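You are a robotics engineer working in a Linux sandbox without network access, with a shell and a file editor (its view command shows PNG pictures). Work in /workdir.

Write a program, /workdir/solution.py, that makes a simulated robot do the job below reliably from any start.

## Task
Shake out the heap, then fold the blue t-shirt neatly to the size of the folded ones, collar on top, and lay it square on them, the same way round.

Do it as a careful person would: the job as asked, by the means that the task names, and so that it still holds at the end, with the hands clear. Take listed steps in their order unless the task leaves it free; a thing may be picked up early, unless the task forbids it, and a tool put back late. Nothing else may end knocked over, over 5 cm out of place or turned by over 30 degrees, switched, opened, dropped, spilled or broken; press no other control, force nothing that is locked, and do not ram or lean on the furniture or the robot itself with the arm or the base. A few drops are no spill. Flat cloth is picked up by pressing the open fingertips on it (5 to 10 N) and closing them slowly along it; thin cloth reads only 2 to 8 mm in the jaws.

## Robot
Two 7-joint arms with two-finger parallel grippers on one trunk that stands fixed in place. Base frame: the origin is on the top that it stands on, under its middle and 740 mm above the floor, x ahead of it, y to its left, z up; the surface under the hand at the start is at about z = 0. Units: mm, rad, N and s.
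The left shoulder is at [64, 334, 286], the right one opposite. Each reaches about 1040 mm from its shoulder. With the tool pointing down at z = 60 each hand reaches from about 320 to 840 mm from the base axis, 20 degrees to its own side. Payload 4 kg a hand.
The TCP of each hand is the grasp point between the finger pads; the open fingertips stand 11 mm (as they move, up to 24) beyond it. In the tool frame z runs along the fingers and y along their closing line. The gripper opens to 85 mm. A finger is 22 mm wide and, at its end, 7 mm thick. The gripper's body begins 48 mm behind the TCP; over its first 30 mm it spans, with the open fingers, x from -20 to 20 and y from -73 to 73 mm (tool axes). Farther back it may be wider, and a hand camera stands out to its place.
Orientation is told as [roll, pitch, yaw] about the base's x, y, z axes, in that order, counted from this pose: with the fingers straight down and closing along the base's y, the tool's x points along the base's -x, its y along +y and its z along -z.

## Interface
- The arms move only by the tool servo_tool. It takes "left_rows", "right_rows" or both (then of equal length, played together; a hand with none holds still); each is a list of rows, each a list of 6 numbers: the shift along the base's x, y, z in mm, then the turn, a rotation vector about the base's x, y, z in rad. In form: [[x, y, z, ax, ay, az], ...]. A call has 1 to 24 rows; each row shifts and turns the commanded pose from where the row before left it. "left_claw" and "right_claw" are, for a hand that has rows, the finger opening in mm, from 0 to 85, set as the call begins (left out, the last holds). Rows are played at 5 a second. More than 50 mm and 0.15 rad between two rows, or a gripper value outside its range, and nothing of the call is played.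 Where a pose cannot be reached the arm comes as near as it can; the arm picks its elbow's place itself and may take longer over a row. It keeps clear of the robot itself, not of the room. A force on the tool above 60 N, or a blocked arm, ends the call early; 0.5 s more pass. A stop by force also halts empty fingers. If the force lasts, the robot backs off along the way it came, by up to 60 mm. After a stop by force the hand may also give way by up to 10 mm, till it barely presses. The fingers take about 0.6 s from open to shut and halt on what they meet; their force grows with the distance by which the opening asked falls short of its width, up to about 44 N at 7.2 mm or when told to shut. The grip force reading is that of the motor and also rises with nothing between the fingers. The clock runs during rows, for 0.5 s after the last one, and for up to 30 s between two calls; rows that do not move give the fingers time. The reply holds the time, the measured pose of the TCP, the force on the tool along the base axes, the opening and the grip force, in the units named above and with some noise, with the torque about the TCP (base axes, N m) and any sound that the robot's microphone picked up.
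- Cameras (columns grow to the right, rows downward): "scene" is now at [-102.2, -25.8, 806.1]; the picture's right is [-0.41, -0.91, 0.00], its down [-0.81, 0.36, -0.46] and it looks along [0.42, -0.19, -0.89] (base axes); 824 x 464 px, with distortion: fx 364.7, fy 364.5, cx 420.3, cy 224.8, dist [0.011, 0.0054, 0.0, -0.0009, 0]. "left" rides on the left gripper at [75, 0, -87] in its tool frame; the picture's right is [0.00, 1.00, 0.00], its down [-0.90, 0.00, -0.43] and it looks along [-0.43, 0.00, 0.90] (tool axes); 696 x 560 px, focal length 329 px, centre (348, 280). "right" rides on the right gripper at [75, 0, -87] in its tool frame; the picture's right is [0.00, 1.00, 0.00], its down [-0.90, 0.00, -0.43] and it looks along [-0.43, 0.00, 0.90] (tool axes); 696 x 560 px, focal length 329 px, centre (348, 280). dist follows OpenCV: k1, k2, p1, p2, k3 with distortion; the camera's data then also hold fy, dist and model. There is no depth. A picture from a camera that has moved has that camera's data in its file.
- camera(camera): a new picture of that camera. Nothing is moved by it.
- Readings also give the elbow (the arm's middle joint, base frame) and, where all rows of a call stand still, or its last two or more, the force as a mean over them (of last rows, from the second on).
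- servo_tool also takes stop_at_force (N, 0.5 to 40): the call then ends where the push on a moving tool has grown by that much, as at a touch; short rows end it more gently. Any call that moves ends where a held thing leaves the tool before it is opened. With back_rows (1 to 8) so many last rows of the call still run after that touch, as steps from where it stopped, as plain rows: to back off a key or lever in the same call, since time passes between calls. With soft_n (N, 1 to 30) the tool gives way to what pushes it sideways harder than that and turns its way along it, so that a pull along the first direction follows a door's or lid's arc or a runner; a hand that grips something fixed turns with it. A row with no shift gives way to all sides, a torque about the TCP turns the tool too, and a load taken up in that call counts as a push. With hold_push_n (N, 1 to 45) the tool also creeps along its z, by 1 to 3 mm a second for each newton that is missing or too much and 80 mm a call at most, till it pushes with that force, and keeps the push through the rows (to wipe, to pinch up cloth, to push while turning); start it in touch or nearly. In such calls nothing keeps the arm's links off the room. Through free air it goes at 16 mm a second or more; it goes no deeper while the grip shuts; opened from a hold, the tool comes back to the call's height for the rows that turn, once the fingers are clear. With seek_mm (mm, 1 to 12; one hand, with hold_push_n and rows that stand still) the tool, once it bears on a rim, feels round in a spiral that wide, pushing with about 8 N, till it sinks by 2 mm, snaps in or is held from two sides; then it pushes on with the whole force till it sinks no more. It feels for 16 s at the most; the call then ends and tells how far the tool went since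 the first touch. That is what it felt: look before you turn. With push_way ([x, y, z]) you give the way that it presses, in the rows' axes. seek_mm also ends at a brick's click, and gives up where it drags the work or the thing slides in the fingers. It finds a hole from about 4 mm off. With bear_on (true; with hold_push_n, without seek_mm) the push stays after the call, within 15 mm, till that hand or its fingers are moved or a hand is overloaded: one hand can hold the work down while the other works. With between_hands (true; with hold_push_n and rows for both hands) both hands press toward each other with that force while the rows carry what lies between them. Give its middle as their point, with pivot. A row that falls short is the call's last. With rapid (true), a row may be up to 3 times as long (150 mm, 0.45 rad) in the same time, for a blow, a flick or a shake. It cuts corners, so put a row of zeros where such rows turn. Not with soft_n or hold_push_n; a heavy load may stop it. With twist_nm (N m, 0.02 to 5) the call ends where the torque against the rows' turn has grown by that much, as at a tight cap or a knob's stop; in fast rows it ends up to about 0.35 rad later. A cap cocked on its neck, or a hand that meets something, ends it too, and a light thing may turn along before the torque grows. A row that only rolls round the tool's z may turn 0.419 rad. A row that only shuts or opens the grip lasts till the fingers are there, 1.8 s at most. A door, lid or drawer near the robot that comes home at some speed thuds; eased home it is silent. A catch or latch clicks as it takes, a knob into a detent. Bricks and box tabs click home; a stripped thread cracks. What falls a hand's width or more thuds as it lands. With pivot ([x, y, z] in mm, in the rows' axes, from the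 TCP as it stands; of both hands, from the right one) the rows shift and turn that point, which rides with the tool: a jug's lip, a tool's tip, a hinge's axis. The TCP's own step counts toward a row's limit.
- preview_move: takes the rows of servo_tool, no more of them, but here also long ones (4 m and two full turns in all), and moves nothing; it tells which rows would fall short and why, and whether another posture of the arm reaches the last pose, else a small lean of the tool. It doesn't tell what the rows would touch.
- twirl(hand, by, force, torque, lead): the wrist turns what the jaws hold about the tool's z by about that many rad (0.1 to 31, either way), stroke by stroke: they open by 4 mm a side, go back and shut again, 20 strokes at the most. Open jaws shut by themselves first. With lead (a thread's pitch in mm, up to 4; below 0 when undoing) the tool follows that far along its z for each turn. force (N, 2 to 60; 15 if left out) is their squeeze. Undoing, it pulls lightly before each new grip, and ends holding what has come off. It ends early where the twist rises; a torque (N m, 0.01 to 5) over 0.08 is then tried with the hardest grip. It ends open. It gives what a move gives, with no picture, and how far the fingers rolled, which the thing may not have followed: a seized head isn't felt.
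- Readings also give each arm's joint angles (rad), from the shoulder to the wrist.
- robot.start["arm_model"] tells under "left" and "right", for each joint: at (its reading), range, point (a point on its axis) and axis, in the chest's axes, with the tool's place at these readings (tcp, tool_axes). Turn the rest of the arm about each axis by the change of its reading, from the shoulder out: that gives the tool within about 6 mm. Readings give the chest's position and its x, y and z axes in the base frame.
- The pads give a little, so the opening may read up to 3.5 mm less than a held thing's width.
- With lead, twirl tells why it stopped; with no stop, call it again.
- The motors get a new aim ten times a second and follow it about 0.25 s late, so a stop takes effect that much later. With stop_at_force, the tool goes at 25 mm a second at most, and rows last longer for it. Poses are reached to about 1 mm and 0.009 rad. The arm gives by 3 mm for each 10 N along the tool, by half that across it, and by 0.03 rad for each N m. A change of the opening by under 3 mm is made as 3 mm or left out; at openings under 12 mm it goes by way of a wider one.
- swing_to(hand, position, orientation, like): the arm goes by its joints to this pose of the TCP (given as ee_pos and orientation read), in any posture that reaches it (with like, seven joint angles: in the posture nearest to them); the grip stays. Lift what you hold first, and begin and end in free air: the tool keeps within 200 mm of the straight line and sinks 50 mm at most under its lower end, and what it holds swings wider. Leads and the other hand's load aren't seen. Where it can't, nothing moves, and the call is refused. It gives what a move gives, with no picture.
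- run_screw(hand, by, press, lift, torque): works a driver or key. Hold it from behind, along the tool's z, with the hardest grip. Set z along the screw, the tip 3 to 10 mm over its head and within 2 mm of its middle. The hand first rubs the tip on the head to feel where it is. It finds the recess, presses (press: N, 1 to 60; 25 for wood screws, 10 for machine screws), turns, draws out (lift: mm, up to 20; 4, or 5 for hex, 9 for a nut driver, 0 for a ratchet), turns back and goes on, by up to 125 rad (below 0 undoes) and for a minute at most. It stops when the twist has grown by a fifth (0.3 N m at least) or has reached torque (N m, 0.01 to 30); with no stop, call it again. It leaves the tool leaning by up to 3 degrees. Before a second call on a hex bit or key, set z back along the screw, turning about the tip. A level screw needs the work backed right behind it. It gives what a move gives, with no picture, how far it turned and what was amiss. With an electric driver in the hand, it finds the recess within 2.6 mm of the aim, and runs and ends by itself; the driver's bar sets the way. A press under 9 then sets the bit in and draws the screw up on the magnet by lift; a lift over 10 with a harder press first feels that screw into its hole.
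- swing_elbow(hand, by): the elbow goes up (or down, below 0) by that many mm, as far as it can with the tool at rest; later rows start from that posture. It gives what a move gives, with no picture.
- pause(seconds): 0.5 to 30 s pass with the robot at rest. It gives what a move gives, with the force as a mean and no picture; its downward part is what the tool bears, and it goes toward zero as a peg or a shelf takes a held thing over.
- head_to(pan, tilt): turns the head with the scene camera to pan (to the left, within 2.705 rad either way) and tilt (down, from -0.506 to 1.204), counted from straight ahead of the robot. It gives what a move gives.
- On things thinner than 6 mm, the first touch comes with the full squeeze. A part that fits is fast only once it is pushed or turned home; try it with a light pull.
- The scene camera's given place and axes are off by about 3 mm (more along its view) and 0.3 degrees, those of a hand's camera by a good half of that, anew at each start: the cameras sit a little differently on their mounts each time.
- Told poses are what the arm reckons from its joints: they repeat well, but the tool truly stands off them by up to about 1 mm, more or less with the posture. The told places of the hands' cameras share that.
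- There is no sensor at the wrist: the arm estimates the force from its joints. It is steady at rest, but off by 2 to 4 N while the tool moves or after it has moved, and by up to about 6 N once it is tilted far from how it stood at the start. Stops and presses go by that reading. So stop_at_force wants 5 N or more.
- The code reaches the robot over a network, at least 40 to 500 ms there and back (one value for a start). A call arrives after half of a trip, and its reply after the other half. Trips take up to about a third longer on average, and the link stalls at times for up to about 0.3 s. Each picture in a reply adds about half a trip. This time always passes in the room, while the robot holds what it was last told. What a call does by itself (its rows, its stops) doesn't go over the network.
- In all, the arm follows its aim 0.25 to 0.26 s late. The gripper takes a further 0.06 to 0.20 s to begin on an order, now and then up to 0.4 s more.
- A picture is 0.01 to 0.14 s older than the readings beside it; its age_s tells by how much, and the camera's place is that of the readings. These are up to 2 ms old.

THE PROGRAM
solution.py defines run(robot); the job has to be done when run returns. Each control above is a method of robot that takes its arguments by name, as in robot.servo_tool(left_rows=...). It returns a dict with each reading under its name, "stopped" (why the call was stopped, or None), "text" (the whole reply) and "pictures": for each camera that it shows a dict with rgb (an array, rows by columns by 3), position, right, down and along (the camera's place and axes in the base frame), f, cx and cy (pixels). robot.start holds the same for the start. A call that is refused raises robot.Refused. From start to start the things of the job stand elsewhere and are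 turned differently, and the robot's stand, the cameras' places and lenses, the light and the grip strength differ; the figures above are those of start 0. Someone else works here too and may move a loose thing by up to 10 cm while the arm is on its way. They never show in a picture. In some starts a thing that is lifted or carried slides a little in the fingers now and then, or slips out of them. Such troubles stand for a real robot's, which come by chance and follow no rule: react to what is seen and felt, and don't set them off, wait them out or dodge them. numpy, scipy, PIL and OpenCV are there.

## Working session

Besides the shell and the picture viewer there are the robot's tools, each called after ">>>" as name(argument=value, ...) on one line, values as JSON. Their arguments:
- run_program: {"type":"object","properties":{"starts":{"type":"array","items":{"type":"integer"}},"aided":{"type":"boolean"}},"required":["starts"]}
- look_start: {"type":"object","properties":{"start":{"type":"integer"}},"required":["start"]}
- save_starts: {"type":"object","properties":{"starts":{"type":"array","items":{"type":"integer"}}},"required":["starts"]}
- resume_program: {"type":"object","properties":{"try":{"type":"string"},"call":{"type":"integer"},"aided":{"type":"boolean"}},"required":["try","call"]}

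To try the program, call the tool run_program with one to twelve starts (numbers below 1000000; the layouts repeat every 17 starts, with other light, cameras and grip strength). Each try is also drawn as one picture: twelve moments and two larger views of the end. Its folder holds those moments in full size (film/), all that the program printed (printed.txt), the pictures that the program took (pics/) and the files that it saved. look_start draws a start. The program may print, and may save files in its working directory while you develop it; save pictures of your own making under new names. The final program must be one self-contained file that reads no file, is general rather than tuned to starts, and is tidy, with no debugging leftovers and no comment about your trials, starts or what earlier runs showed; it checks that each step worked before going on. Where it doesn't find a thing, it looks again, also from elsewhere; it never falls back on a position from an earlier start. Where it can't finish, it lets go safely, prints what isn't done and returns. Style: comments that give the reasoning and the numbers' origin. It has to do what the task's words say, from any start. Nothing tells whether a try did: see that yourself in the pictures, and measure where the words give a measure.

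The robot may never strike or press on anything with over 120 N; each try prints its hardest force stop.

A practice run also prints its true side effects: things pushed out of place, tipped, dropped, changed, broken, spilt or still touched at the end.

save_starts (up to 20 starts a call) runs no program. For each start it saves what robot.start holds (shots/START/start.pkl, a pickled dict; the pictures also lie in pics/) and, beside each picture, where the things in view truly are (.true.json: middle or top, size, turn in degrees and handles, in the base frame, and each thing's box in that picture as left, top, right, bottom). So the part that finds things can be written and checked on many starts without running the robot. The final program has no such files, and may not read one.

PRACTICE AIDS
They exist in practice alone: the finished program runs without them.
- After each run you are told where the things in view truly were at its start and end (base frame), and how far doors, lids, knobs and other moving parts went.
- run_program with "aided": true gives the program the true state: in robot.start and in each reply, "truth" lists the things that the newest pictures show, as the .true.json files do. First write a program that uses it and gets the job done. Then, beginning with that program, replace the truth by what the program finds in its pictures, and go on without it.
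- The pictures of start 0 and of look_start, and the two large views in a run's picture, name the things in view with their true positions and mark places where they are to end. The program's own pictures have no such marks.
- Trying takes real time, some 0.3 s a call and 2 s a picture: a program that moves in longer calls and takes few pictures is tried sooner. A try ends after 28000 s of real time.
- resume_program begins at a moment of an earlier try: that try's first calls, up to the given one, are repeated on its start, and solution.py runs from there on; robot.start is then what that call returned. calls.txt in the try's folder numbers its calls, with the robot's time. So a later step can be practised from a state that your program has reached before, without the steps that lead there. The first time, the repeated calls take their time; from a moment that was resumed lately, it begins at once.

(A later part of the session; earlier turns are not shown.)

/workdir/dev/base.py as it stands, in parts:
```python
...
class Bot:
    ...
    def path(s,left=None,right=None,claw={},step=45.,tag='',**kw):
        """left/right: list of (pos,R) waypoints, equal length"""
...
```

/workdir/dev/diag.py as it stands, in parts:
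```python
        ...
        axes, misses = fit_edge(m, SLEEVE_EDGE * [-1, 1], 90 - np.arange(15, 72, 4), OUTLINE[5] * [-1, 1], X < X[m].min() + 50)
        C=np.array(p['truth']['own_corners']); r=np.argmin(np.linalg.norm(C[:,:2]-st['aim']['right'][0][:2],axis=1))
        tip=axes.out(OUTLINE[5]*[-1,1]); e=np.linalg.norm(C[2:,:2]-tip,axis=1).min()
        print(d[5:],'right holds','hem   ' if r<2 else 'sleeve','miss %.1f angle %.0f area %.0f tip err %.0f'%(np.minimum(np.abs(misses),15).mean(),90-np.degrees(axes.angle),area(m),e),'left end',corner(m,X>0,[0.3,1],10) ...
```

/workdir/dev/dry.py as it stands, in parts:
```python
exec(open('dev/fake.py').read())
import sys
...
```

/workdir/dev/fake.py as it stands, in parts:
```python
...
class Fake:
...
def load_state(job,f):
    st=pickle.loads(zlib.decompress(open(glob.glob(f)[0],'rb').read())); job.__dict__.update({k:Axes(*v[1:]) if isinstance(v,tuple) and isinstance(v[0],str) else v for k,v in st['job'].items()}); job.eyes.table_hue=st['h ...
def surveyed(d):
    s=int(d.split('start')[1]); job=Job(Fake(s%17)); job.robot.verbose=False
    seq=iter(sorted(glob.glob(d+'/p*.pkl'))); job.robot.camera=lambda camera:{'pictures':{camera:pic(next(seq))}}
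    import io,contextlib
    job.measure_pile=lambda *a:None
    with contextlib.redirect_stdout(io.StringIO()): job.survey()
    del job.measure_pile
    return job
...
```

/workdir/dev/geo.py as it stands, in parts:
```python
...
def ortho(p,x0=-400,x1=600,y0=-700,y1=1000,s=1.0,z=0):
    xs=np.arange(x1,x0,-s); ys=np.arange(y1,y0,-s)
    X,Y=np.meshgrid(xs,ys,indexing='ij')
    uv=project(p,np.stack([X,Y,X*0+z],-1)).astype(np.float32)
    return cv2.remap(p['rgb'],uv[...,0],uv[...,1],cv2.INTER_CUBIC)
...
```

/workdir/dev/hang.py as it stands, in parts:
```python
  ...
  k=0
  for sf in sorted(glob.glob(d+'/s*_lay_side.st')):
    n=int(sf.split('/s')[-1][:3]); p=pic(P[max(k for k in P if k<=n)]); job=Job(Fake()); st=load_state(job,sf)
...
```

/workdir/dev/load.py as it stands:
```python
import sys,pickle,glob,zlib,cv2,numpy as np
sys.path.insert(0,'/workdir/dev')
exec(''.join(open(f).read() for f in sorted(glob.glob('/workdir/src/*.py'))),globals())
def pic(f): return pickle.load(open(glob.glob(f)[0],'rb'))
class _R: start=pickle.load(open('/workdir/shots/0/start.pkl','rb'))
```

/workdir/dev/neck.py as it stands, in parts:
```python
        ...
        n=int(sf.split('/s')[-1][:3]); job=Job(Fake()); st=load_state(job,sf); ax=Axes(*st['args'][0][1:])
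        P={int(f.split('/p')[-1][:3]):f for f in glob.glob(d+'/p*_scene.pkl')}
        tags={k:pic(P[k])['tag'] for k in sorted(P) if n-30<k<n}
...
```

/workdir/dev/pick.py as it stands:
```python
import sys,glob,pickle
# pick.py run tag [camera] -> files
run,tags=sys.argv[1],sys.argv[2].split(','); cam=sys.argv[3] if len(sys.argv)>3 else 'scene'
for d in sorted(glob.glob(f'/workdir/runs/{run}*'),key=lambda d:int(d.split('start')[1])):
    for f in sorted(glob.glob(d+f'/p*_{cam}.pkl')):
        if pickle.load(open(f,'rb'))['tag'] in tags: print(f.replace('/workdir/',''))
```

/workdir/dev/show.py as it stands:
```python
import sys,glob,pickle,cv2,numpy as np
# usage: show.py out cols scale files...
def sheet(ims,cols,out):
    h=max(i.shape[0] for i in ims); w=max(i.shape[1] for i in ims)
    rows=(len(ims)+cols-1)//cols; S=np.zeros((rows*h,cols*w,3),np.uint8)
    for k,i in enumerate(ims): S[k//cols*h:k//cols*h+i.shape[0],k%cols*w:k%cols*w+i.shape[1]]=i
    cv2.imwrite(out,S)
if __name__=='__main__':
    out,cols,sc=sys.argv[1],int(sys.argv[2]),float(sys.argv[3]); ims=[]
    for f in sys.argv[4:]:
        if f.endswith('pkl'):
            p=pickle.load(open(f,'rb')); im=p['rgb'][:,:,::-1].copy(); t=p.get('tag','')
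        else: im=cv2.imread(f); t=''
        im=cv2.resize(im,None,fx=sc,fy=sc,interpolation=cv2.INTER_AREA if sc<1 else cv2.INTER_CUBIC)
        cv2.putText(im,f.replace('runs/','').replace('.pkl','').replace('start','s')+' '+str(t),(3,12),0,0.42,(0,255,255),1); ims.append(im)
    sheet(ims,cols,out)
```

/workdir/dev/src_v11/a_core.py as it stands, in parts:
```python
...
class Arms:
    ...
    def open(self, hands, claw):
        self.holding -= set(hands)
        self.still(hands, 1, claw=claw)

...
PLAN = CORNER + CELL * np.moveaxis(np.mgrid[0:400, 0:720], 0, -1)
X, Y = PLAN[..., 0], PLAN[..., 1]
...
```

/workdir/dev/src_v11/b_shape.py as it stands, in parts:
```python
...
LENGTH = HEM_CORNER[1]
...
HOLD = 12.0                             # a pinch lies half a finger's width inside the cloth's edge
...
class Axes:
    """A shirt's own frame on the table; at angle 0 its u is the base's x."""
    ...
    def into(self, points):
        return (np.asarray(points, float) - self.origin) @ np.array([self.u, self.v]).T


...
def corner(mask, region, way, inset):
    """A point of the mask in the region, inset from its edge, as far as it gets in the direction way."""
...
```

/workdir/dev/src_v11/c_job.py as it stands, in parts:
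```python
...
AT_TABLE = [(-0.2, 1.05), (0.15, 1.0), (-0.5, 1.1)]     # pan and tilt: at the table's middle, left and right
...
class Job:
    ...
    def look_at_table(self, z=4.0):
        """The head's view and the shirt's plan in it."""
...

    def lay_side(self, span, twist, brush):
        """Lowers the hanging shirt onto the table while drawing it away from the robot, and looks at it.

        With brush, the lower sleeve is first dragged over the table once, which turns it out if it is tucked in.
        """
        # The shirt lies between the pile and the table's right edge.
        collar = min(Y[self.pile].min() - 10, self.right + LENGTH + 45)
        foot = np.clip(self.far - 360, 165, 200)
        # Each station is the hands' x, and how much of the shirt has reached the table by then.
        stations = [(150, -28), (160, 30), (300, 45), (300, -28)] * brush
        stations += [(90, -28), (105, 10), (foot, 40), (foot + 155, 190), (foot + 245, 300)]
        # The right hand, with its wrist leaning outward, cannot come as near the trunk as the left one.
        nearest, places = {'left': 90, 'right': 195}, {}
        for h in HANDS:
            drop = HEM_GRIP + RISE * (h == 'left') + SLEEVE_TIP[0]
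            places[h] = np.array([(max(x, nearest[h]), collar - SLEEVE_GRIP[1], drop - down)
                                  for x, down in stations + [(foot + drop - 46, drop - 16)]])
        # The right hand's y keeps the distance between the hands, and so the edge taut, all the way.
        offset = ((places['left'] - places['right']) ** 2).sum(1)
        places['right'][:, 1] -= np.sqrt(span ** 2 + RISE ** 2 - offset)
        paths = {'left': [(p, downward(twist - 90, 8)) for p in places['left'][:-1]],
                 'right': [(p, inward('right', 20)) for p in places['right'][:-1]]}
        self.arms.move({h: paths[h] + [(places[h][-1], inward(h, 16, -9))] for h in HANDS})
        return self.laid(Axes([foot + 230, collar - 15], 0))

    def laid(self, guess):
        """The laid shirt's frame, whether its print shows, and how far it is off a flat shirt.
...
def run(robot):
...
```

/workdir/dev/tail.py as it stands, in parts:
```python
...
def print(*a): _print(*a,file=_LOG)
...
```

```bash
cd /workdir && grep -n -A50 "overhangs the pile" runs/039_start113/log.txt | cut -c1-220
```

```text
661:This attempt is given up: the shirt overhangs the pile.
662-== put_down @235 []
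663-#236 servo_tool t 520.7 real 2813 {} 2 
664-      l [469.8, 338.3, 352.9] F [-1.5, -2.55, 1.62] op 28.4 0.1 [-0.6, 0.3, -0.5, 1.4, -0.2, 1.5, 1.7]
665-      r [470.3, -488.1, 352.3] F [1.05, 0.45, -3.86] op 28.4 0.0 [-0.8, 0.5, -0.4, 1.2, -0.1, 1.6, 2.0]
666-#237 servo_tool t 521.9 real 2814 {'left_claw': 50, 'right_claw': 50} 1 
667-      l [469.8, 338.3, 352.8] F [-1.5, -2.56, 1.64] op 50.5 0.1 [-0.6, 0.3, -0.5, 1.4, -0.2, 1.5, 1.7]
668-      r [470.3, -488.1, 352.3] F [1.06, 0.43, -3.86] op 50.5 0.0 [-0.8, 0.5, -0.4, 1.2, -0.1, 1.6, 2.0]
669-#238 servo_tool t 522.9 real 2815 {} 1 
670-      l [469.8, 338.3, 352.8] F [-1.5, -2.7, 1.7] op 50.5 0.1 [-0.6, 0.3, -0.5, 1.4, -0.2, 1.5, 1.7]
671-#239 servo_tool t 523.8 real 2815 {} 1 
672-      r [470.3, -488.1, 352.3] F [1.1, 0.4, -4.0] op 50.5 0.0 [-0.8, 0.5, -0.4, 1.2, -0.1, 1.6, 2.0]
673-#240 swing_to t 524.8 real 2816 {'hand': 'left', 'position': [470.0, 338.21, 352.55], 'orientation': [0.0, 0.35, 1.57], 'like': [-0.5, 0.5, -0.5, 1.5, -0.3, 1.3, 1.6]} 0 
674-      l [469.8, 338.3, 352.8] F [-1.5, -2.7, 1.7] op 50.5 0.1 [-0.6, 0.3, -0.5, 1.4, -0.2, 1.5, 1.7]
675-#241 swing_to t 525.8 real 2816 {'hand': 'right', 'position': [470.0, -488.21, 352.55], 'orientation': [0.0, 0.35, -1.57], 'like': [-0.5, 0.5, -0.5, 1.5, -0.3, 1.3, 1.6]} 0 
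676-      r [470.3, -488.1, 352.3] F [1.0, 0.5, -3.8] op 50.5 0.1 [-0.8, 0.5, -0.4, 1.2, -0.1, 1.6, 2.0]
677-== open_out @241 []
678-== pick_up @241 []
679-#242 camera t None real 2817 {'camera': 'scene'} 0 
680-      truth [[239.0, 199.0, 24.0], [297.0, 419.0, 35.0], [278.0, 340.0, 58.0], [269.0, 305.0, 64.0]] [225.0, 303.0, 32.0] 0.33 80.0
681-#243 head_to t 527.8 real 2818 {'pan': 0.15, 'tilt': 1.0} 0 
682-#244 camera t None real 2819 {'camera': 'scene'} 0 
683-      truth [[239.0, 199.0, 24.0], [297.0, 419.0, 35.0], [278.0, 340.0, 58.0], [269.0, 305.0, 64.0]] [225.0, 303.0, 32.0] 0.33 80.0
684-#245 head_to t 530.0 real 2820 {'pan': -0.5, 'tilt': 1.1} 0 
685-#246 camera t None real 2821 {'camera': 'scene'} 0 
686-      truth [[239.0, 199.0, 24.0], [297.0, 419.0, 35.0], [278.0, 340.0, 58.0], [269.0, 305.0, 64.0]] [225.0, 303.0, 32.0] 0.33 80.0
687-#247 servo_tool t 532.0 real 2822 {'left_claw': 50} 4 
688-      l [483.9, 314.4, 272.8] F [-1.2, -1.2, 1.6] op 50.5 0.1 [-0.2, 0.6, -0.4, 1.2, 0.2, 1.7, 1.4]
689-#248 servo_tool t 534.6 real 2825 {'left_claw': 32} 8 
690-      l [355.9, 317.6, 87.0] F [-1.6, -1.5, 2.5] op 32.5 0.1 [-0.5, 0.4, -0.5, 2.3, 0.1, 0.5, 1.6]
691-#249 servo_tool t 535.9 real 2831 {'hold_push_n': 6, 'push_way': [0, 0, -1]} 3 
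692-      l [355.8, 317.8, 85.1] F [-1.03, -0.76, 2.42] op 32.5 0.1 [-0.5, 0.4, -0.5, 2.3, 0.1, 0.5, 1.6]
693-#250 servo_tool t 541.8 real 2861 {'hold_push_n': 6, 'push_way': [0, 0, -1], 'left_claw': 0} 3 
694-      l [355.7, 318.4, 72.6] F [-2.08, -1.2, 4.5] op 0.0 20.5 [-0.5, 0.5, -0.4, 2.3, 0.1, 0.4, 1.5]
695-#251 servo_tool t 543.1 real 2868 {'left_claw': 32} 1 
696-      l [355.8, 318.4, 72.8] F [-1.45, -0.78, 4.08] op 31.6 0.0 [-0.5, 0.5, -0.4, 2.3, 0.1, 0.4, 1.5]
697-#252 servo_tool t 544.3 real 2874 {} 2 
698-      l [355.2, 317.7, 132.8] F [-0.4, -0.3, 0.9] op 31.9 0.0 [-0.6, 0.3, -0.6, 2.2, 0.0, 0.6, 1.6]
699-#253 servo_tool t 546.1 real 2875 {'left_claw': 40} 5 
700-      l [362.6, 317.2, 86.8] F [0.3, 0.0, 3.1] op 40.0 0.2 [-0.5, 0.5, -0.5, 2.3, 0.1, 0.5, 1.5]
701-#254 servo_tool t 547.5 real 2878 {'hold_push_n': 8, 'push_way': [0, 0, -1]} 3 
702-      l [362.9, 317.6, 84.1] F [-0.11, -0.52, 2.73] op 40.0 0.0 [-0.5, 0.5, -0.5, 2.3, 0.1, 0.5, 1.5]
703-#255 servo_tool t 549.3 real 2884 {'hold_push_n': 8, 'push_way': [0, 0, -1], 'left_claw': 0} 3 
704-      l [362.8, 317.6, 80.5] F [-1.43, -0.84, 3.25] op 0.0 20.1 [-0.5, 0.5, -0.5, 2.3, 0.1, 0.5, 1.5]
705-#256 servo_tool t 550.6 real 2888 {'left_claw': 40} 1 
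706-      l [362.9, 317.6, 80.6] F [-2.08, -1.12, 3.39] op 40.0 0.1 [-0.5, 0.5, -0.5, 2.3, 0.1, 0.5, 1.5]
707-#257 servo_tool t 551.8 real 2889 {} 2 
708-      l [362.9, 317.1, 141.7] F [-0.5, -0.5, 0.9] op 40.0 0.0 [-0.6, 0.3, -0.6, 2.2, 0.0, 0.7, 1.6]
709-#258 servo_tool t 553.6 real 2890 {'left_claw': 48} 5 
710-      l [370.3, 318.1, 88.0] F [-0.3, -1.8, 2.2] op 48.1 0.0 [-0.5, 0.5, -0.5, 2.2, 0.1, 0.5, 1.5]
711-#259 servo_tool t 555.0 real 2893 {'hold_push_n': 10, 'push_way': [0, 0, -1]} 3 
```

```bash
cd /workdir && python3 dev/seq2.py 039_start109:0 039_start111:0 039_start111:1 039_start113:0 039_start118:0
```

```text
(no output)
```

View /tmp/a.png

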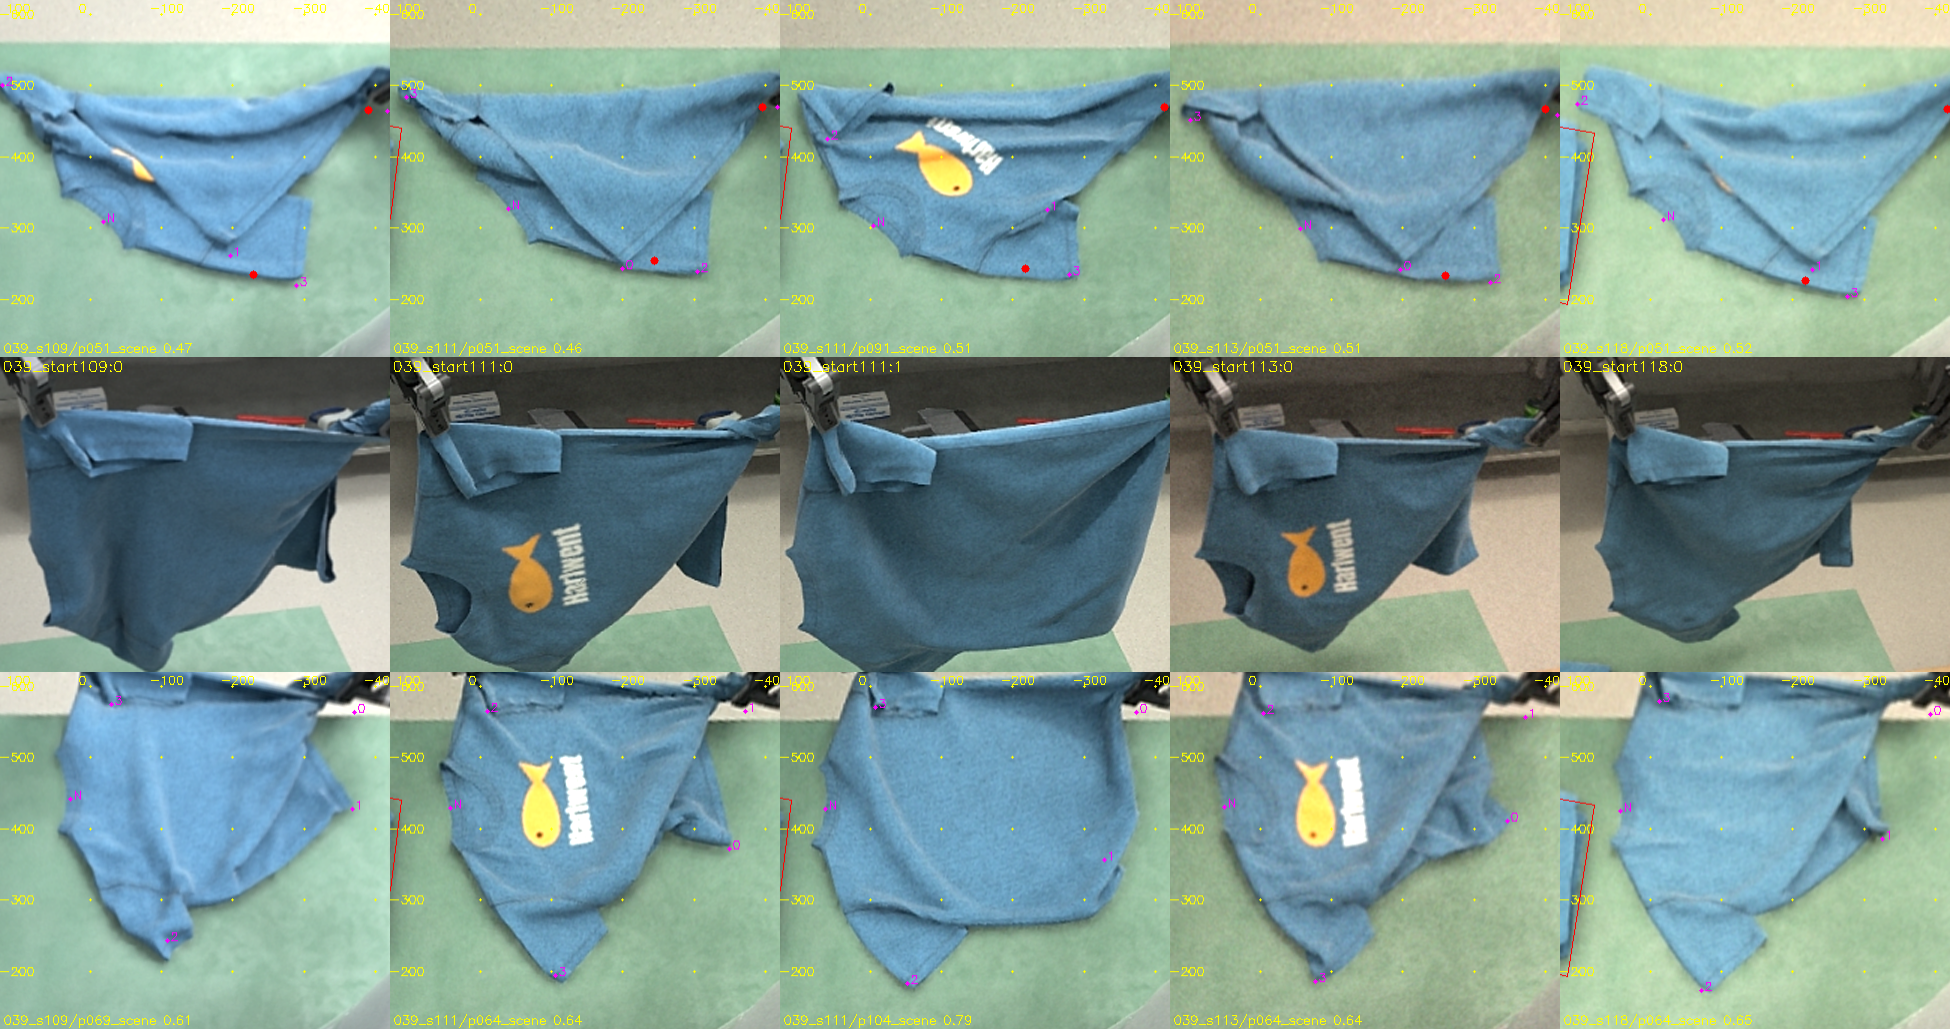

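```bash
cd /workdir && cat > dev/flap.py <<'EOF'
import glob,re,sys,ast,numpy as np
for d in sorted(sum((glob.glob('runs/'+r+'*') for r in sys.argv[1:]),[])):
    L=open(d+'/log.txt').read().split('\n'); truth=None; pend=None
    for l in L:
        if l.strip().startswith('truth'): truth=ast.literal_eval(l.strip()[6:l.strip().index(']]')+2])
        if l.startswith('diagonal'):
            c=np.array(truth); hem=c[:2][np.argmin(c[:2,0])]; sl=c[2:][np.argmin(c[2:,0])]
            pend=(hem,sl,l.split()[1][:4]); out=[]
        if l.startswith('== hold_side') and pend and not out: out=[1]
        if l.startswith('laid') and pend and out:
            m=re.search(r'\] (\S+) print (\S+) near/collar/sleeve (\[.*?\])',l)
            print(d[5:],'hem',pend[0],'sleeve',pend[1],'TOP' if pend[0][2]>3.5 else '   ','->',m[1],m[3]); pend=None
EOF
python3 dev/flap.py 033 037 038 039
```

```text
033_start74 hem [ 337. -257.    2.] sleeve [ 196. -258.    1.]     -> 8.1 [ 3. 19.  0.]
033_start75 hem [ 329. -227.    1.] sleeve [ 200. -301.    1.]     -> 2.6 [ 2. 21.  4.]
033_start76 hem [ 323. -210.   19.] sleeve [ 201. -250.    1.] TOP -> 7.2 [ 2. 20. 12.]
033_start77 hem [ 238. -201.    9.] sleeve [ 241. -319.    1.] TOP -> -16.7 [116. 150.   0.]
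033_start77 hem [ 348. -198.    2.] sleeve [ 219. -225.    1.]     -> 14.2 [ 5. 32. 12.]
033_start78 hem [ 307. -203.    2.] sleeve [ 220. -302.    1.]     -> -4.2 [100. 126.   0.]
033_start78 hem [ 318. -191.    5.] sleeve [ 203. -265.    2.] TOP -> 0.9 [ 3. 13. 11.]
033_start79 hem [ 250. -222.   16.] sleeve [ 219. -287.    4.] TOP -> 9.0 [29. 25.  0.]
033_start80 hem [ 281. -212.    2.] sleeve [ 180. -255.    9.]     -> 3.1 [3. 8. 0.]
033_start81 hem [ 305. -208.    2.] sleeve [ 170. -284.    2.]     -> 2.3 [2. 8. 0.]
033_start82 hem [ 304. -223.    2.] sleeve [ 197. -297.    1.]     -> 3.6 [14.  6.  0.]
033_start83 hem [ 276. -212.    3.] sleeve [ 200. -201.    4.]     -> 5.8 [3. 9. 2.]
033_start84 hem [ 371. -264.   14.] sleeve [ 204. -299.    1.] TOP -> 7.7 [ 2. 19. 12.]
037_start85 hem [ 295. -225.    1.] sleeve [ 203. -289.   15.]     -> -0.2 [13. 11.  0.]
037_start86 hem [ 298. -259.    1.] sleeve [ 200. -318.    1.]     -> 9.3 [ 1. 50.  0.]
037_start88 hem [ 282. -161.    2.] sleeve [ 188. -266.    2.]     -> -18.5 [31.  9.  0.]
037_start90 hem [ 381. -249.   15.] sleeve [ 167. -262.    1.] TOP -> 10.9 [ 4. 16.  0.]
037_start91 hem [ 263. -257.    7.] sleeve [ 223. -314.    1.] TOP -> 11.3 [11. 40.  0.]
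037_start92 hem [ 234. -193.    9.] sleeve [ 242. -254.    1.] TOP -> 1.6 [138. 125.   0.]
037_start92 hem [ 443. -293.   30.] sleeve [ 169. -268.    7.] TOP -> 18.3 [ 8. 77. 15.]
037_start93 hem [ 317. -228.    2.] sleeve [ 205. -291.    1.]     -> 10.6 [11. 42.  0.]
037_start94 hem [ 256. -221.    6.] sleeve [ 233. -287.    1.] TOP -> 8.7 [ 61. 111.   0.]
037_start94 hem [ 370. -136.   25.] sleeve [ 220. -252.    1.] TOP -> 7.9 [21. 45. 13.]
037_start95 hem [ 314. -208.    1.] sleeve [ 180. -198.    7.]     -> 4.3 [19. 35.  0.]
037_start96 hem [ 254. -202.   11.] sleeve [ 249. -304.    1.] TOP -> -1.7 [108. 140.   0.]
037_start96 hem [ 252. -217.   42.] sleeve [ 213. -259.    4.] TOP -> 15.9 [ 4. 41. 23.]
038_start100 hem [ 351. -256.    4.] sleeve [ 259. -231.    2.] TOP -> 8.7 [22. 40.  0.]
038_start101 hem [ 466. -444.   25.] sleeve [ 210. -277.    2.] TOP -> 20.5 [ 3. 67. 35.]
038_start102 hem [ 269. -265.   27.] sleeve [ 178. -319.    2.] TOP -> 24.5 [11. 49. 14.]
038_start103 hem [ 325. -264.    2.] sleeve [ 151. -324.    3.]     -> 10.3 [ 2. 29.  0.]
038_start104 hem [ 288. -217.    2.] sleeve [ 205. -300.    1.]     -> 6.5 [ 4. 26.  0.]
038_start104 hem [ 373. -221.    2.] sleeve [ 221. -267.    1.]     -> 4.6 [ 9. 68.  0.]
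038_start105 hem [ 245. -197.    8.] sleeve [ 246. -237.    1.] TOP -> -3.5 [128. 139.   0.]
038_start105 hem [ 353. -170.    2.] sleeve [ 198. -252.    1.]     -> 4.7 [ 5. 36. 11.]
038_start106 hem [ 284. -216.   10.] sleeve [ 165. -294.    7.] TOP -> 12.8 [ 2. 37.  9.]
038_start107 hem [ 242. -214.   18.] sleeve [ 217. -298.    4.] TOP -> 27.1 [ 17. 115.   0.]
038_start107 hem [ 320. -258.    1.] sleeve [ 217. -259.    1.]     -> 8.8 [ 2. 37.  3.]
038_start108 hem [ 315. -255.    1.] sleeve [ 204. -271.    2.]     -> 7.6 [ 2. 20.  0.]
038_start97 hem [ 337. -208.    6.] sleeve [ 201. -216.    3.] TOP -> 7.1 [10. 23.  0.]
038_start98 hem [ 239. -235.    6.] sleeve [ 204. -293.    1.] TOP -> 32.7 [16. 90. 55.]
038_start98 hem [ 245. -229.   15.] sleeve [ 235. -318.    1.] TOP -> 26.0 [ 12. 102.   3.]
038_start98 hem [ 225. -231.   15.] sleeve [ 197. -243.    2.] TOP -> 12.8 [20. 61. 10.]
038_start98 hem [ 249. -228.   16.] sleeve [ 186. -283.    1.] TOP -> 10.2 [ 4. 12. 25.]
038_start99 hem [ 285. -259.    5.] sleeve [ 187. -228.    2.] TOP -> 13.8 [ 6. 15.  4.]
039_start109 hem [ 261. -196.   16.] sleeve [ 219. -289.    3.] TOP -> 34.1 [ 13. 110.  66.]
039_start109 hem [ 288. -228.    6.] sleeve [ 180. -254.    1.] TOP -> -6.6 [ 5. 23.  0.]
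039_start109 hem [ 275. -235.    1.] sleeve [ 167. -283.    2.]     -> -1.8 [2. 3. 0.]
039_start110 hem [ 353. -220.    1.] sleeve [ 205. -263.    2.]     -> 8.5 [ 5. 25.  0.]
039_start111 hem [ 243. -200.   14.] sleeve [ 238. -305.    1.] TOP -> 13.7 [ 31. 111.   0.]
039_start111 hem [ 326. -249.    1.] sleeve [ 234. -279.    5.]     -> 8.9 [89. 71.  0.]
039_start111 hem [ 265. -246.    6.] sleeve [ 184. -254.    1.] TOP -> 27.1 [12. 59. 57.]
039_start111 hem [ 224. -286.    2.] sleeve [437.  79.  17.]     -> -2.8 [63. 65.  0.]
039_start111 hem [ 468. -387.   11.] sleeve [ 229. -197.    1.] TOP -> -7.7 [23. 65.  0.]
039_start112 hem [ 296. -201.    6.] sleeve [ 159. -242.    3.] TOP -> 10.9 [ 8. 31.  0.]
039_start113 hem [ 241. -197.    6.] sleeve [ 223. -322.    1.] TOP -> 19.4 [ 12. 104.   0.]
039_start113 hem [ 307. -250.    1.] sleeve [ 221. -270.    1.]     -> 4.2 [ 4. 26.  5.]
039_start114 hem [ 346. -229.    2.] sleeve [ 152. -269.    3.]     -> 6.7 [15. 17.  0.]
039_start115 hem [ 354. -224.    1.] sleeve [ 198. -335.    3.]     -> -1.6 [13. 20.  0.]
039_start116 hem [ 275. -197.    1.] sleeve [ 192. -294.    6.]     -> -2.4 [4. 3. 0.]
039_start117 hem [ 317. -260.    9.] sleeve [ 146. -287.    2.] TOP -> 9.7 [ 7. 19.  0.]
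039_start118 hem [ 241. -228.   16.] sleeve [ 204. -277.    2.] TOP -> 6.9 [ 39. 117.   0.]
039_start118 hem [ 331. -277.    2.] sleeve [ 230. -291.    1.]     -> 6.1 [13.  9.  0.]
039_start119 hem [ 286. -217.    2.] sleeve [ 192. -300.    1.]     -> 4.2 [10.  3.  6.]
039_start119 hem [ 261. -232.    9.] sleeve [ 230. -296.    5.] TOP -> 16.0 [14. 75. 64.]
039_start119 hem [ 275. -221.    2.] sleeve [ 171. -312.    7.]     -> 2.6 [ 4. 13.  0.]
039_start120 hem [ 290. -271.    2.] sleeve [ 196. -361.    1.]     -> 1.7 [ 6. 11.  0.]
```

```bash
cd /workdir && cat > dev/twist.py <<'EOF'
exec(open('dev/fake.py').read())
import re,sys,io,contextlib
from geo import ortho
tiles=[]
for d in sorted(sum((glob.glob('runs/'+r+'*') for r in sys.argv[1:]),[])):
    sts=sorted(glob.glob(d+'/s*_lay_side.st'))
    for st in sts:
        n=int(os.path.basename(st)[1:4]); fs=[f for f in sorted(glob.glob(d+'/p*_scene.pkl')) if int(os.path.basename(f)[1:4])>n]
        if not fs or pic(fs[0])['tag']!='lay_side': continue
        p=pic(fs[0]); r=Fake(int(d.split('start')[1])%17); job=Job(r); load_state(job,st); job.eyes.head=AT_TABLE[0]
        r.camera=lambda camera:{'pictures':{camera:p}}
        collar=min(Y[job.pile].min()-10,job.right+LENGTH+45); foot=np.clip(job.far-360,165,200)
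        guess=Axes([foot+230,collar-15],0)
        with contextlib.redirect_stdout(io.StringIO()):
            try: axes,front,m=job.laid(guess)
            except Trouble: continue
        if max(m[:2])<45: continue
        view,shirt=job.look_at_table(); shirt&=Y>job.right+2
        a=guess; v=a.into(PLAN)[...,1]
        tip=corner(shirt,v<229,-a.u-0.3*a.v,3)
        hem=corner(shirt,v>300,1.5*a.v-a.u,HOLD); hem0=corner(shirt,v>300,a.v-a.u,HOLD)
        c=np.array(p['truth']['own_corners'])[:,:2]
        e=np.linalg.norm(c[:2]-hem,axis=1).min(); es=np.linalg.norm(c[2:]-tip,axis=1).min()
        print(d[5:],n,'angle %.0f'%np.degrees(axes.angle),np.round(m),'tip',a.into(tip).round(),'hem',a.into(hem).round(),'err hem %.0f (%.0f) tip %.0f'%(e,np.linalg.norm(c[:2]-hem0,axis=1).min(),es))
        s=2.0; im=ortho(p,120,620,-420,140,s,3); im=np.clip(im*1.4,0,255).astype(np.uint8)[:,:,::-1].copy()
        px=lambda q:(int((140-q[1])/s),int((620-q[0])/s))
        for q in (tip,hem): cv2.circle(im,px(q),4,(0,0,255),-1)
        for q in c: cv2.circle(im,px(q),2,(255,0,255),-1)
        cv2.putText(im,'%s %d'%(d[5:].replace('start',''),n),(2,240),0,0.45,(0,0,0),1); tiles.append(im)
from show import sheet
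sheet(tiles,7,'/tmp/a.png')
EOF
python3 dev/twist.py 037 038 039 2>&1 | cut -c1-200
```

```text
Traceback (most recent call last):
  File "/workdir/dev/twist.py", line 8, in <module>
    n=int(os.path.basename(st)[1:4]); fs=[f for f in sorted(glob.glob(d+'/p*_scene.pkl')) if int(os.path.basename(f)[1:4])>n]
          ^^
NameError: name 'os' is not defined. Did you forget to import 'os'?
```

View /tmp/a.png

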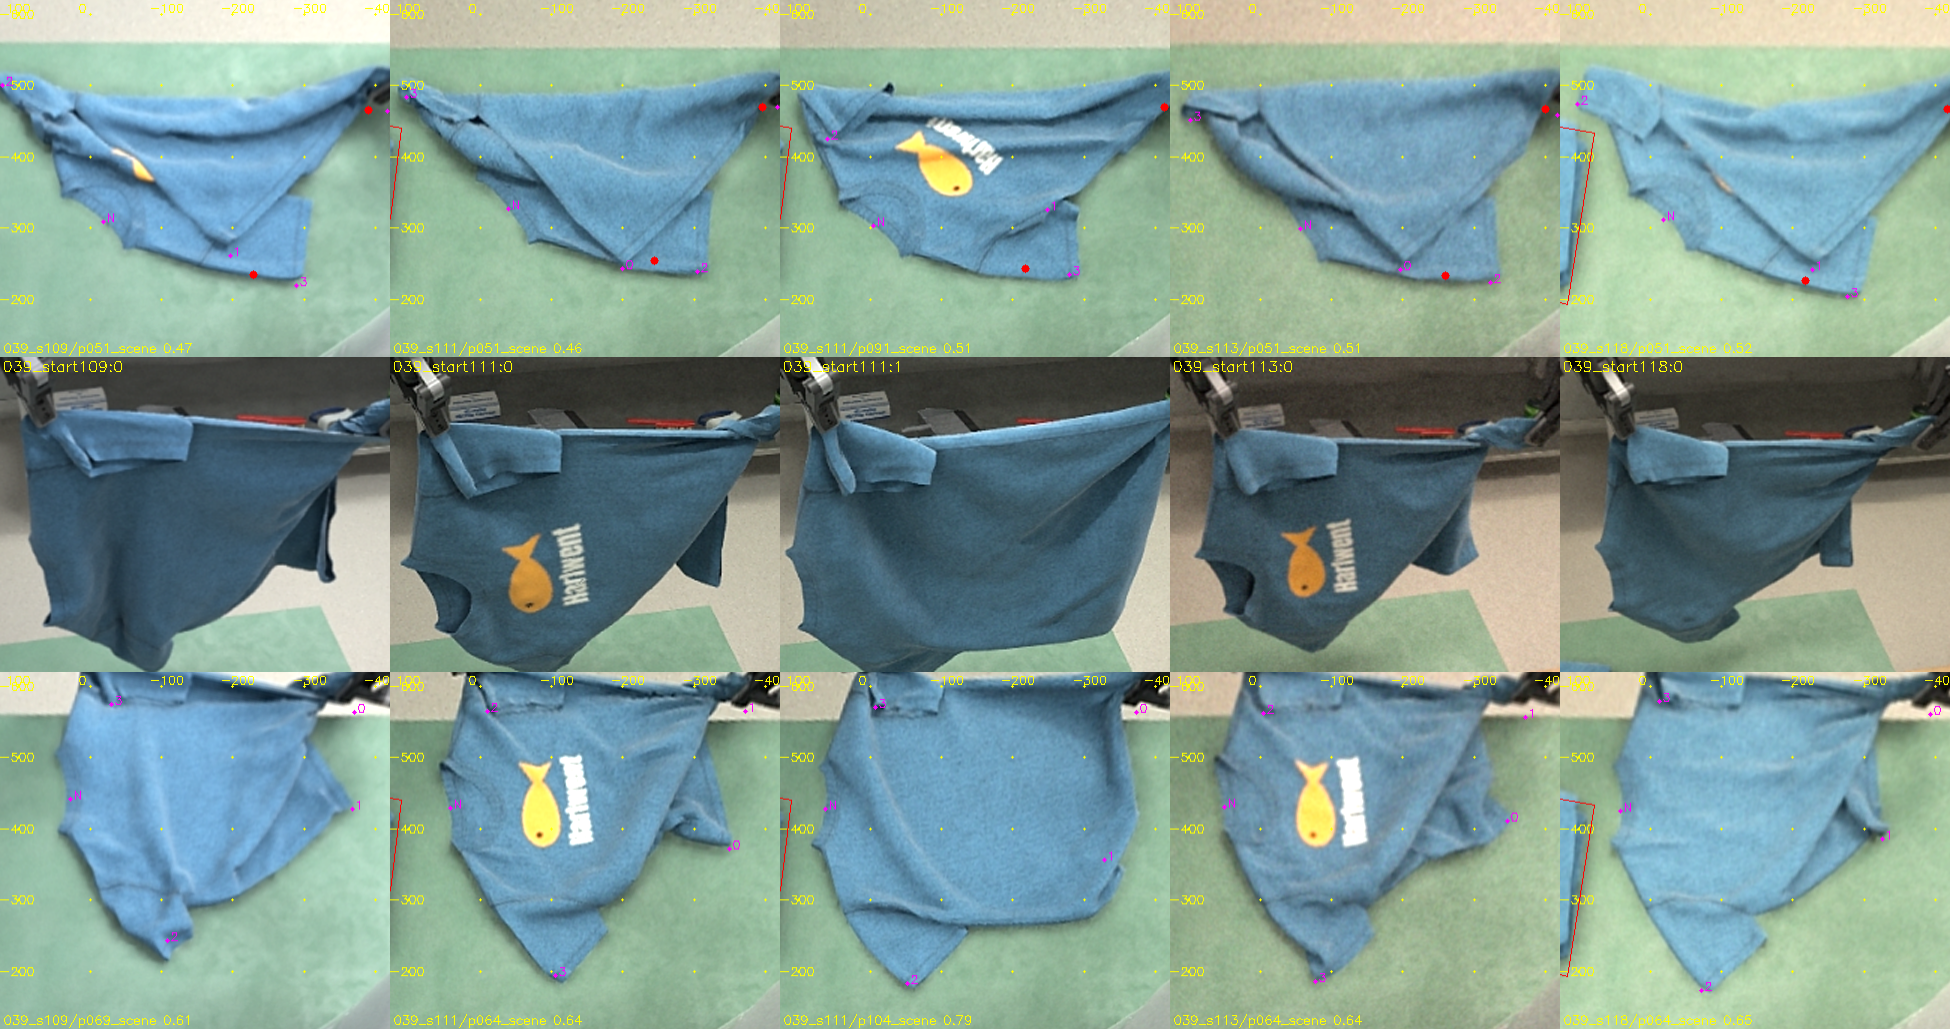

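```bash
cd /workdir && sed -i 's/^import re,sys,io,contextlib/import re,sys,io,contextlib,os/' dev/twist.py && python3 dev/twist.py 037 038 039 2>&1 | cut -c1-200
```

```text
037_start86 60 angle 10 [ 1. 50.  0.] tip [-244.  138.] hem [-89. 460.] err hem 14 (14) tip 14
037_start88 76 angle -4 [ 7. 49.  3.] tip [-235.  161.] hem [-98. 462.] err hem 18 (21) tip 23
037_start92 60 angle 8 [138. 125.   0.] tip [-255.  206.] hem [-170.  444.] err hem 310 (316) tip 151
037_start92 144 angle 24 [ 8. 77. 15.] tip [-253.  129.] hem [-60. 414.] err hem 33 (38) tip 11
037_start94 60 angle 15 [ 61. 111.   0.] tip [-222.  159.] hem [  4. 401.] err hem 23 (24) tip 9
037_start94 115 angle 5 [21. 45. 13.] tip [-229.  135.] hem [-73. 429.] err hem 27 (28) tip 2
037_start96 60 angle 4 [108. 140.   0.] tip [-243.  204.] hem [-21. 386.] err hem 22 (100) tip 11
038_start101 60 angle 26 [ 3. 67. 35.] tip [-248.  115.] hem [-58. 432.] err hem 19 (19) tip 11
038_start102 108 angle 30 [11. 49. 14.] tip [-241.  195.] hem [  2. 489.] err hem 14 (27) tip 5
038_start104 199 angle 11 [ 9. 68.  0.] tip [-217.  191.] hem [-56. 470.] err hem 19 (35) tip 11
038_start105 60 angle 3 [128. 139.   0.] tip [-225.  185.] hem [-162.  416.] err hem 302 (308) tip 151
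038_start107 65 angle 33 [ 17. 115.   0.] tip [-251.  179.] hem [-19. 419.] err hem 16 (17) tip 10
038_start98 60 angle 39 [16. 90. 55.] tip [-249.  125.] hem [-18. 409.] err hem 15 (19) tip 5
038_start98 69 angle 31 [23. 99. 18.] tip [-248.  129.] hem [-28. 401.] err hem 15 (18) tip 3
038_start98 85 angle -15 [ 52. 100.   0.] tip [-125.  170.] hem [ 10. 398.] err hem 134 (101) tip 52
038_start98 130 angle 32 [ 12. 102.   3.] tip [-235.  158.] hem [ -5. 419.] err hem 16 (18) tip 11
038_start98 174 angle 19 [20. 61. 10.] tip [-247.  140.] hem [-49. 433.] err hem 22 (62) tip 8
039_start109 65 angle 40 [ 13. 110.  66.] tip [-207.  191.] hem [  9. 435.] err hem 14 (63) tip 30
039_start109 74 angle 20 [ 30. 109.  17.] tip [-219.  188.] hem [ -4. 440.] err hem 17 (54) tip 29
039_start111 60 angle 20 [ 31. 111.   0.] tip [-232.  193.] hem [-32. 417.] err hem 23 (23) tip 7
039_start111 100 angle 15 [89. 71.  0.] tip [-240.  139.] hem [-108.  411.] err hem 40 (54) tip 7
039_start111 140 angle 33 [12. 59. 57.] tip [-217.  176.] hem [-16. 479.] err hem 11 (15) tip 7
039_start111 149 angle 42 [15. 79. 77.] tip [-175.  134.] hem [ 22. 448.] err hem 22 (86) tip 47
039_start111 170 angle -11 [ 14. 110.  81.] tip [-134.  218.] hem [-147.  327.] err hem 119 (119) tip 111
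039_start111 183 angle -11 [ 10. 108.  81.] tip [-129.  217.] hem [-145.  335.] err hem 127 (127) tip 120
039_start111 225 angle 2 [63. 65.  0.] tip [-231.  227.] hem [-76. 402.] err hem 381 (389) tip 24
039_start111 293 angle -2 [23. 65.  0.] tip [-194.  184.] hem [-82. 420.] err hem 22 (23) tip 18
039_start113 60 angle 25 [ 12. 104.   0.] tip [-233.  166.] hem [-19. 414.] err hem 15 (25) tip 8
039_start118 60 angle 13 [ 39. 117.   0.] tip [-246.  147.] hem [-17. 374.] err hem 29 (43) tip 5
039_start119 267 angle 10 [14. 75. 64.] tip [-249.  224.] hem [-152.  461.] err hem 291 (296) tip 214
039_start119 276 angle 22 [13. 92. 64.] tip [-249.  223.] hem [-156.  463.] err hem 295 (298) tip 191
039_start119 292 angle 13 [  5. 173.  82.] tip [-232.  107.] hem [-196.  368.] err hem 13 (14) tip 294
039_start119 301 angle 13 [  9. 174.  82.] tip [-239.  102.] hem [-195.  369.] err hem 6 (5) tip 287
```

View /tmp/a.png

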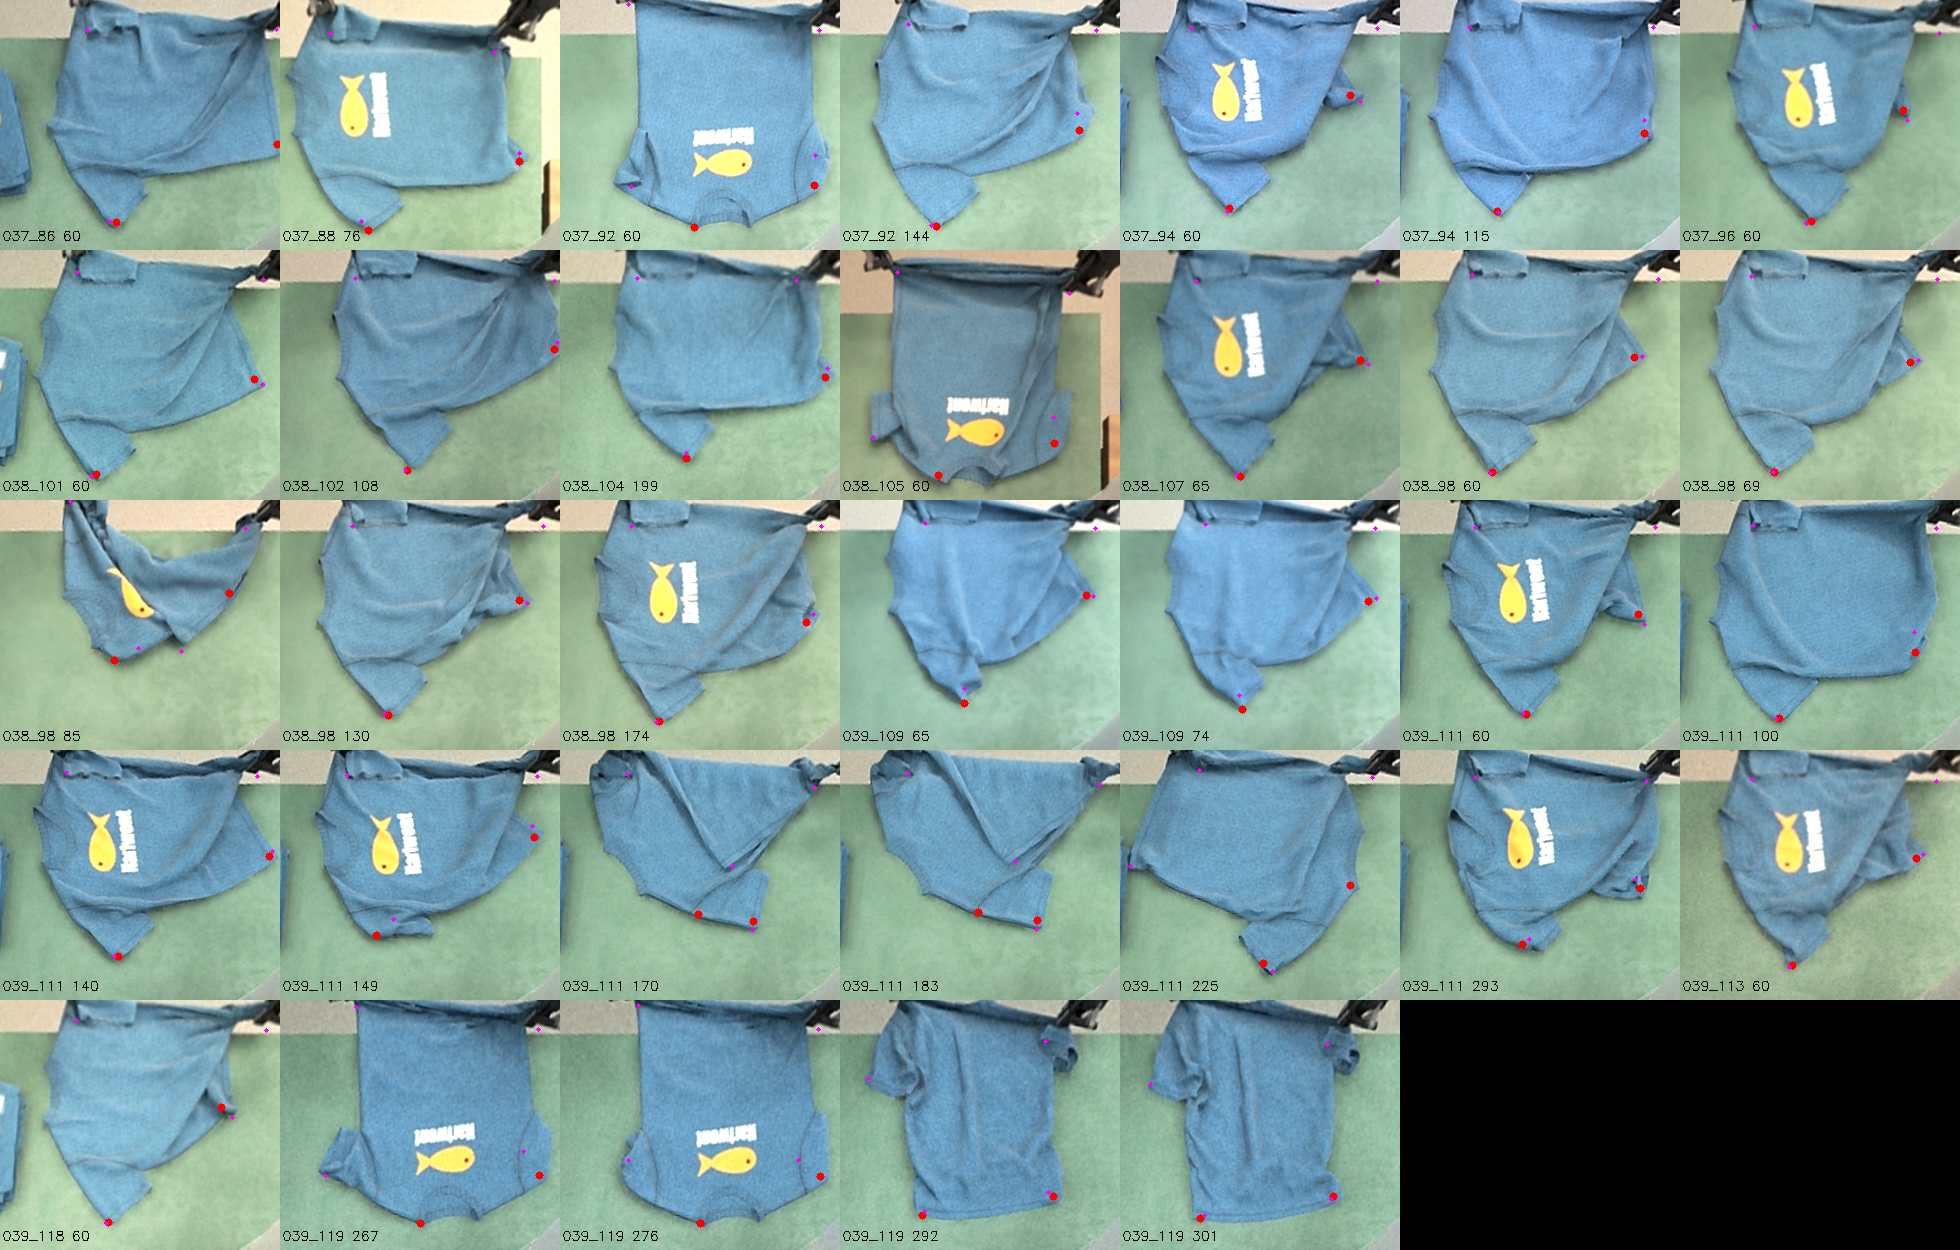

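```bash
cd /workdir && cat > dev/res2.py <<'EOF'
import sys,glob,pickle,os,subprocess,cv2,numpy as np
# res2.py run_startN[:k] ... strip (scene), package and result of attempt k
rows=[]
for a in sys.argv[1:]:
    r,_,k=a.partition(':'); d=glob.glob('runs/'+r+'*')[0]; fs=sorted(glob.glob(d+'/p*.pkl')); P=[pickle.load(open(f,'rb')) for f in fs]
    i=[i for i,p in enumerate(P) if p['tag']=='check_stack'][int(k or -1)]
    last=lambda tag,cam:[j for j in range(i) if P[j]['tag']==tag and cam in fs[j]][-1]
    ims=[]
    def top(f,box,z):
        subprocess.run(['python3','dev/top.py','/tmp/t.png','1','1.1',f],env=dict(os.environ,BOX=box,Z=str(z),GAIN='1.5')); ims.append(cv2.imread('/tmp/t.png'))
    top(fs[last('pull_straight','scene')],'200,560,-440,120',3); top(fs[last('fold_half','scene')],'220,580,-440,120',10); top(fs[last('take_folded','left')],'220,580,-200,140',14)
    c=[a for a in P[i]['alltruth'] or [] if a['name'].startswith('folded')]; c=c[0]['centre'] if c else P[i]['position']
    top(fs[i],'%d,%d,%d,%d'%(c[0]-180,c[0]+180,c[1]-180,c[1]+180),52)
    h=min(m.shape[0] for m in ims); rows.append(np.hstack([m[:h] for m in ims]))
w=max(i.shape[1] for i in rows); cv2.imwrite('/tmp/a.png',np.vstack([np.pad(i,((0,0),(0,w-i.shape[1]),(0,0))) for i in rows]))
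EOF
python3 dev/res2.py 039_start113 039_start119:0 039_start110 039_start115 039_start117; grep -A5 "^outline" runs/039_start113/log.txt | grep -v "^#\|truth" | cut -c1-170
```

```text
outline v 7.0 485.0 
   near [ -98.  -99.  -99. -102. -100. -101. -102. -104. -105. -103. -102. -102.  -99.  -95.  -92.  -90.  -87.  -83.  -78.  -74.  -69.] 
   far  [82. 81. 83. 84. 86. 85. 85. 86. 86. 85. 85. 84. 84. 85. 85. 84. 83. 81. 80. 82. 79.]
neck 8
corners {'left': array([-52.6, 460.6]), 'right': array([ 61.8, 466. ])}
--
outline v -8.0 230.0 
   near [ -89.  -90.  -91.  -92.  -91.  -92.  -95.  -98. -102.] 
   far  [86. 89. 90. 93. 94. 94. 95. 98. 99.]
== measure_pile @216 []
      l [446.6, 372.2, 340.8] F [-1.8, -0.2, 2.8] op 28.1 0.1 [-0.6, 0.2, -0.4, 1.5, -0.1, 1.4, 1.7]
```

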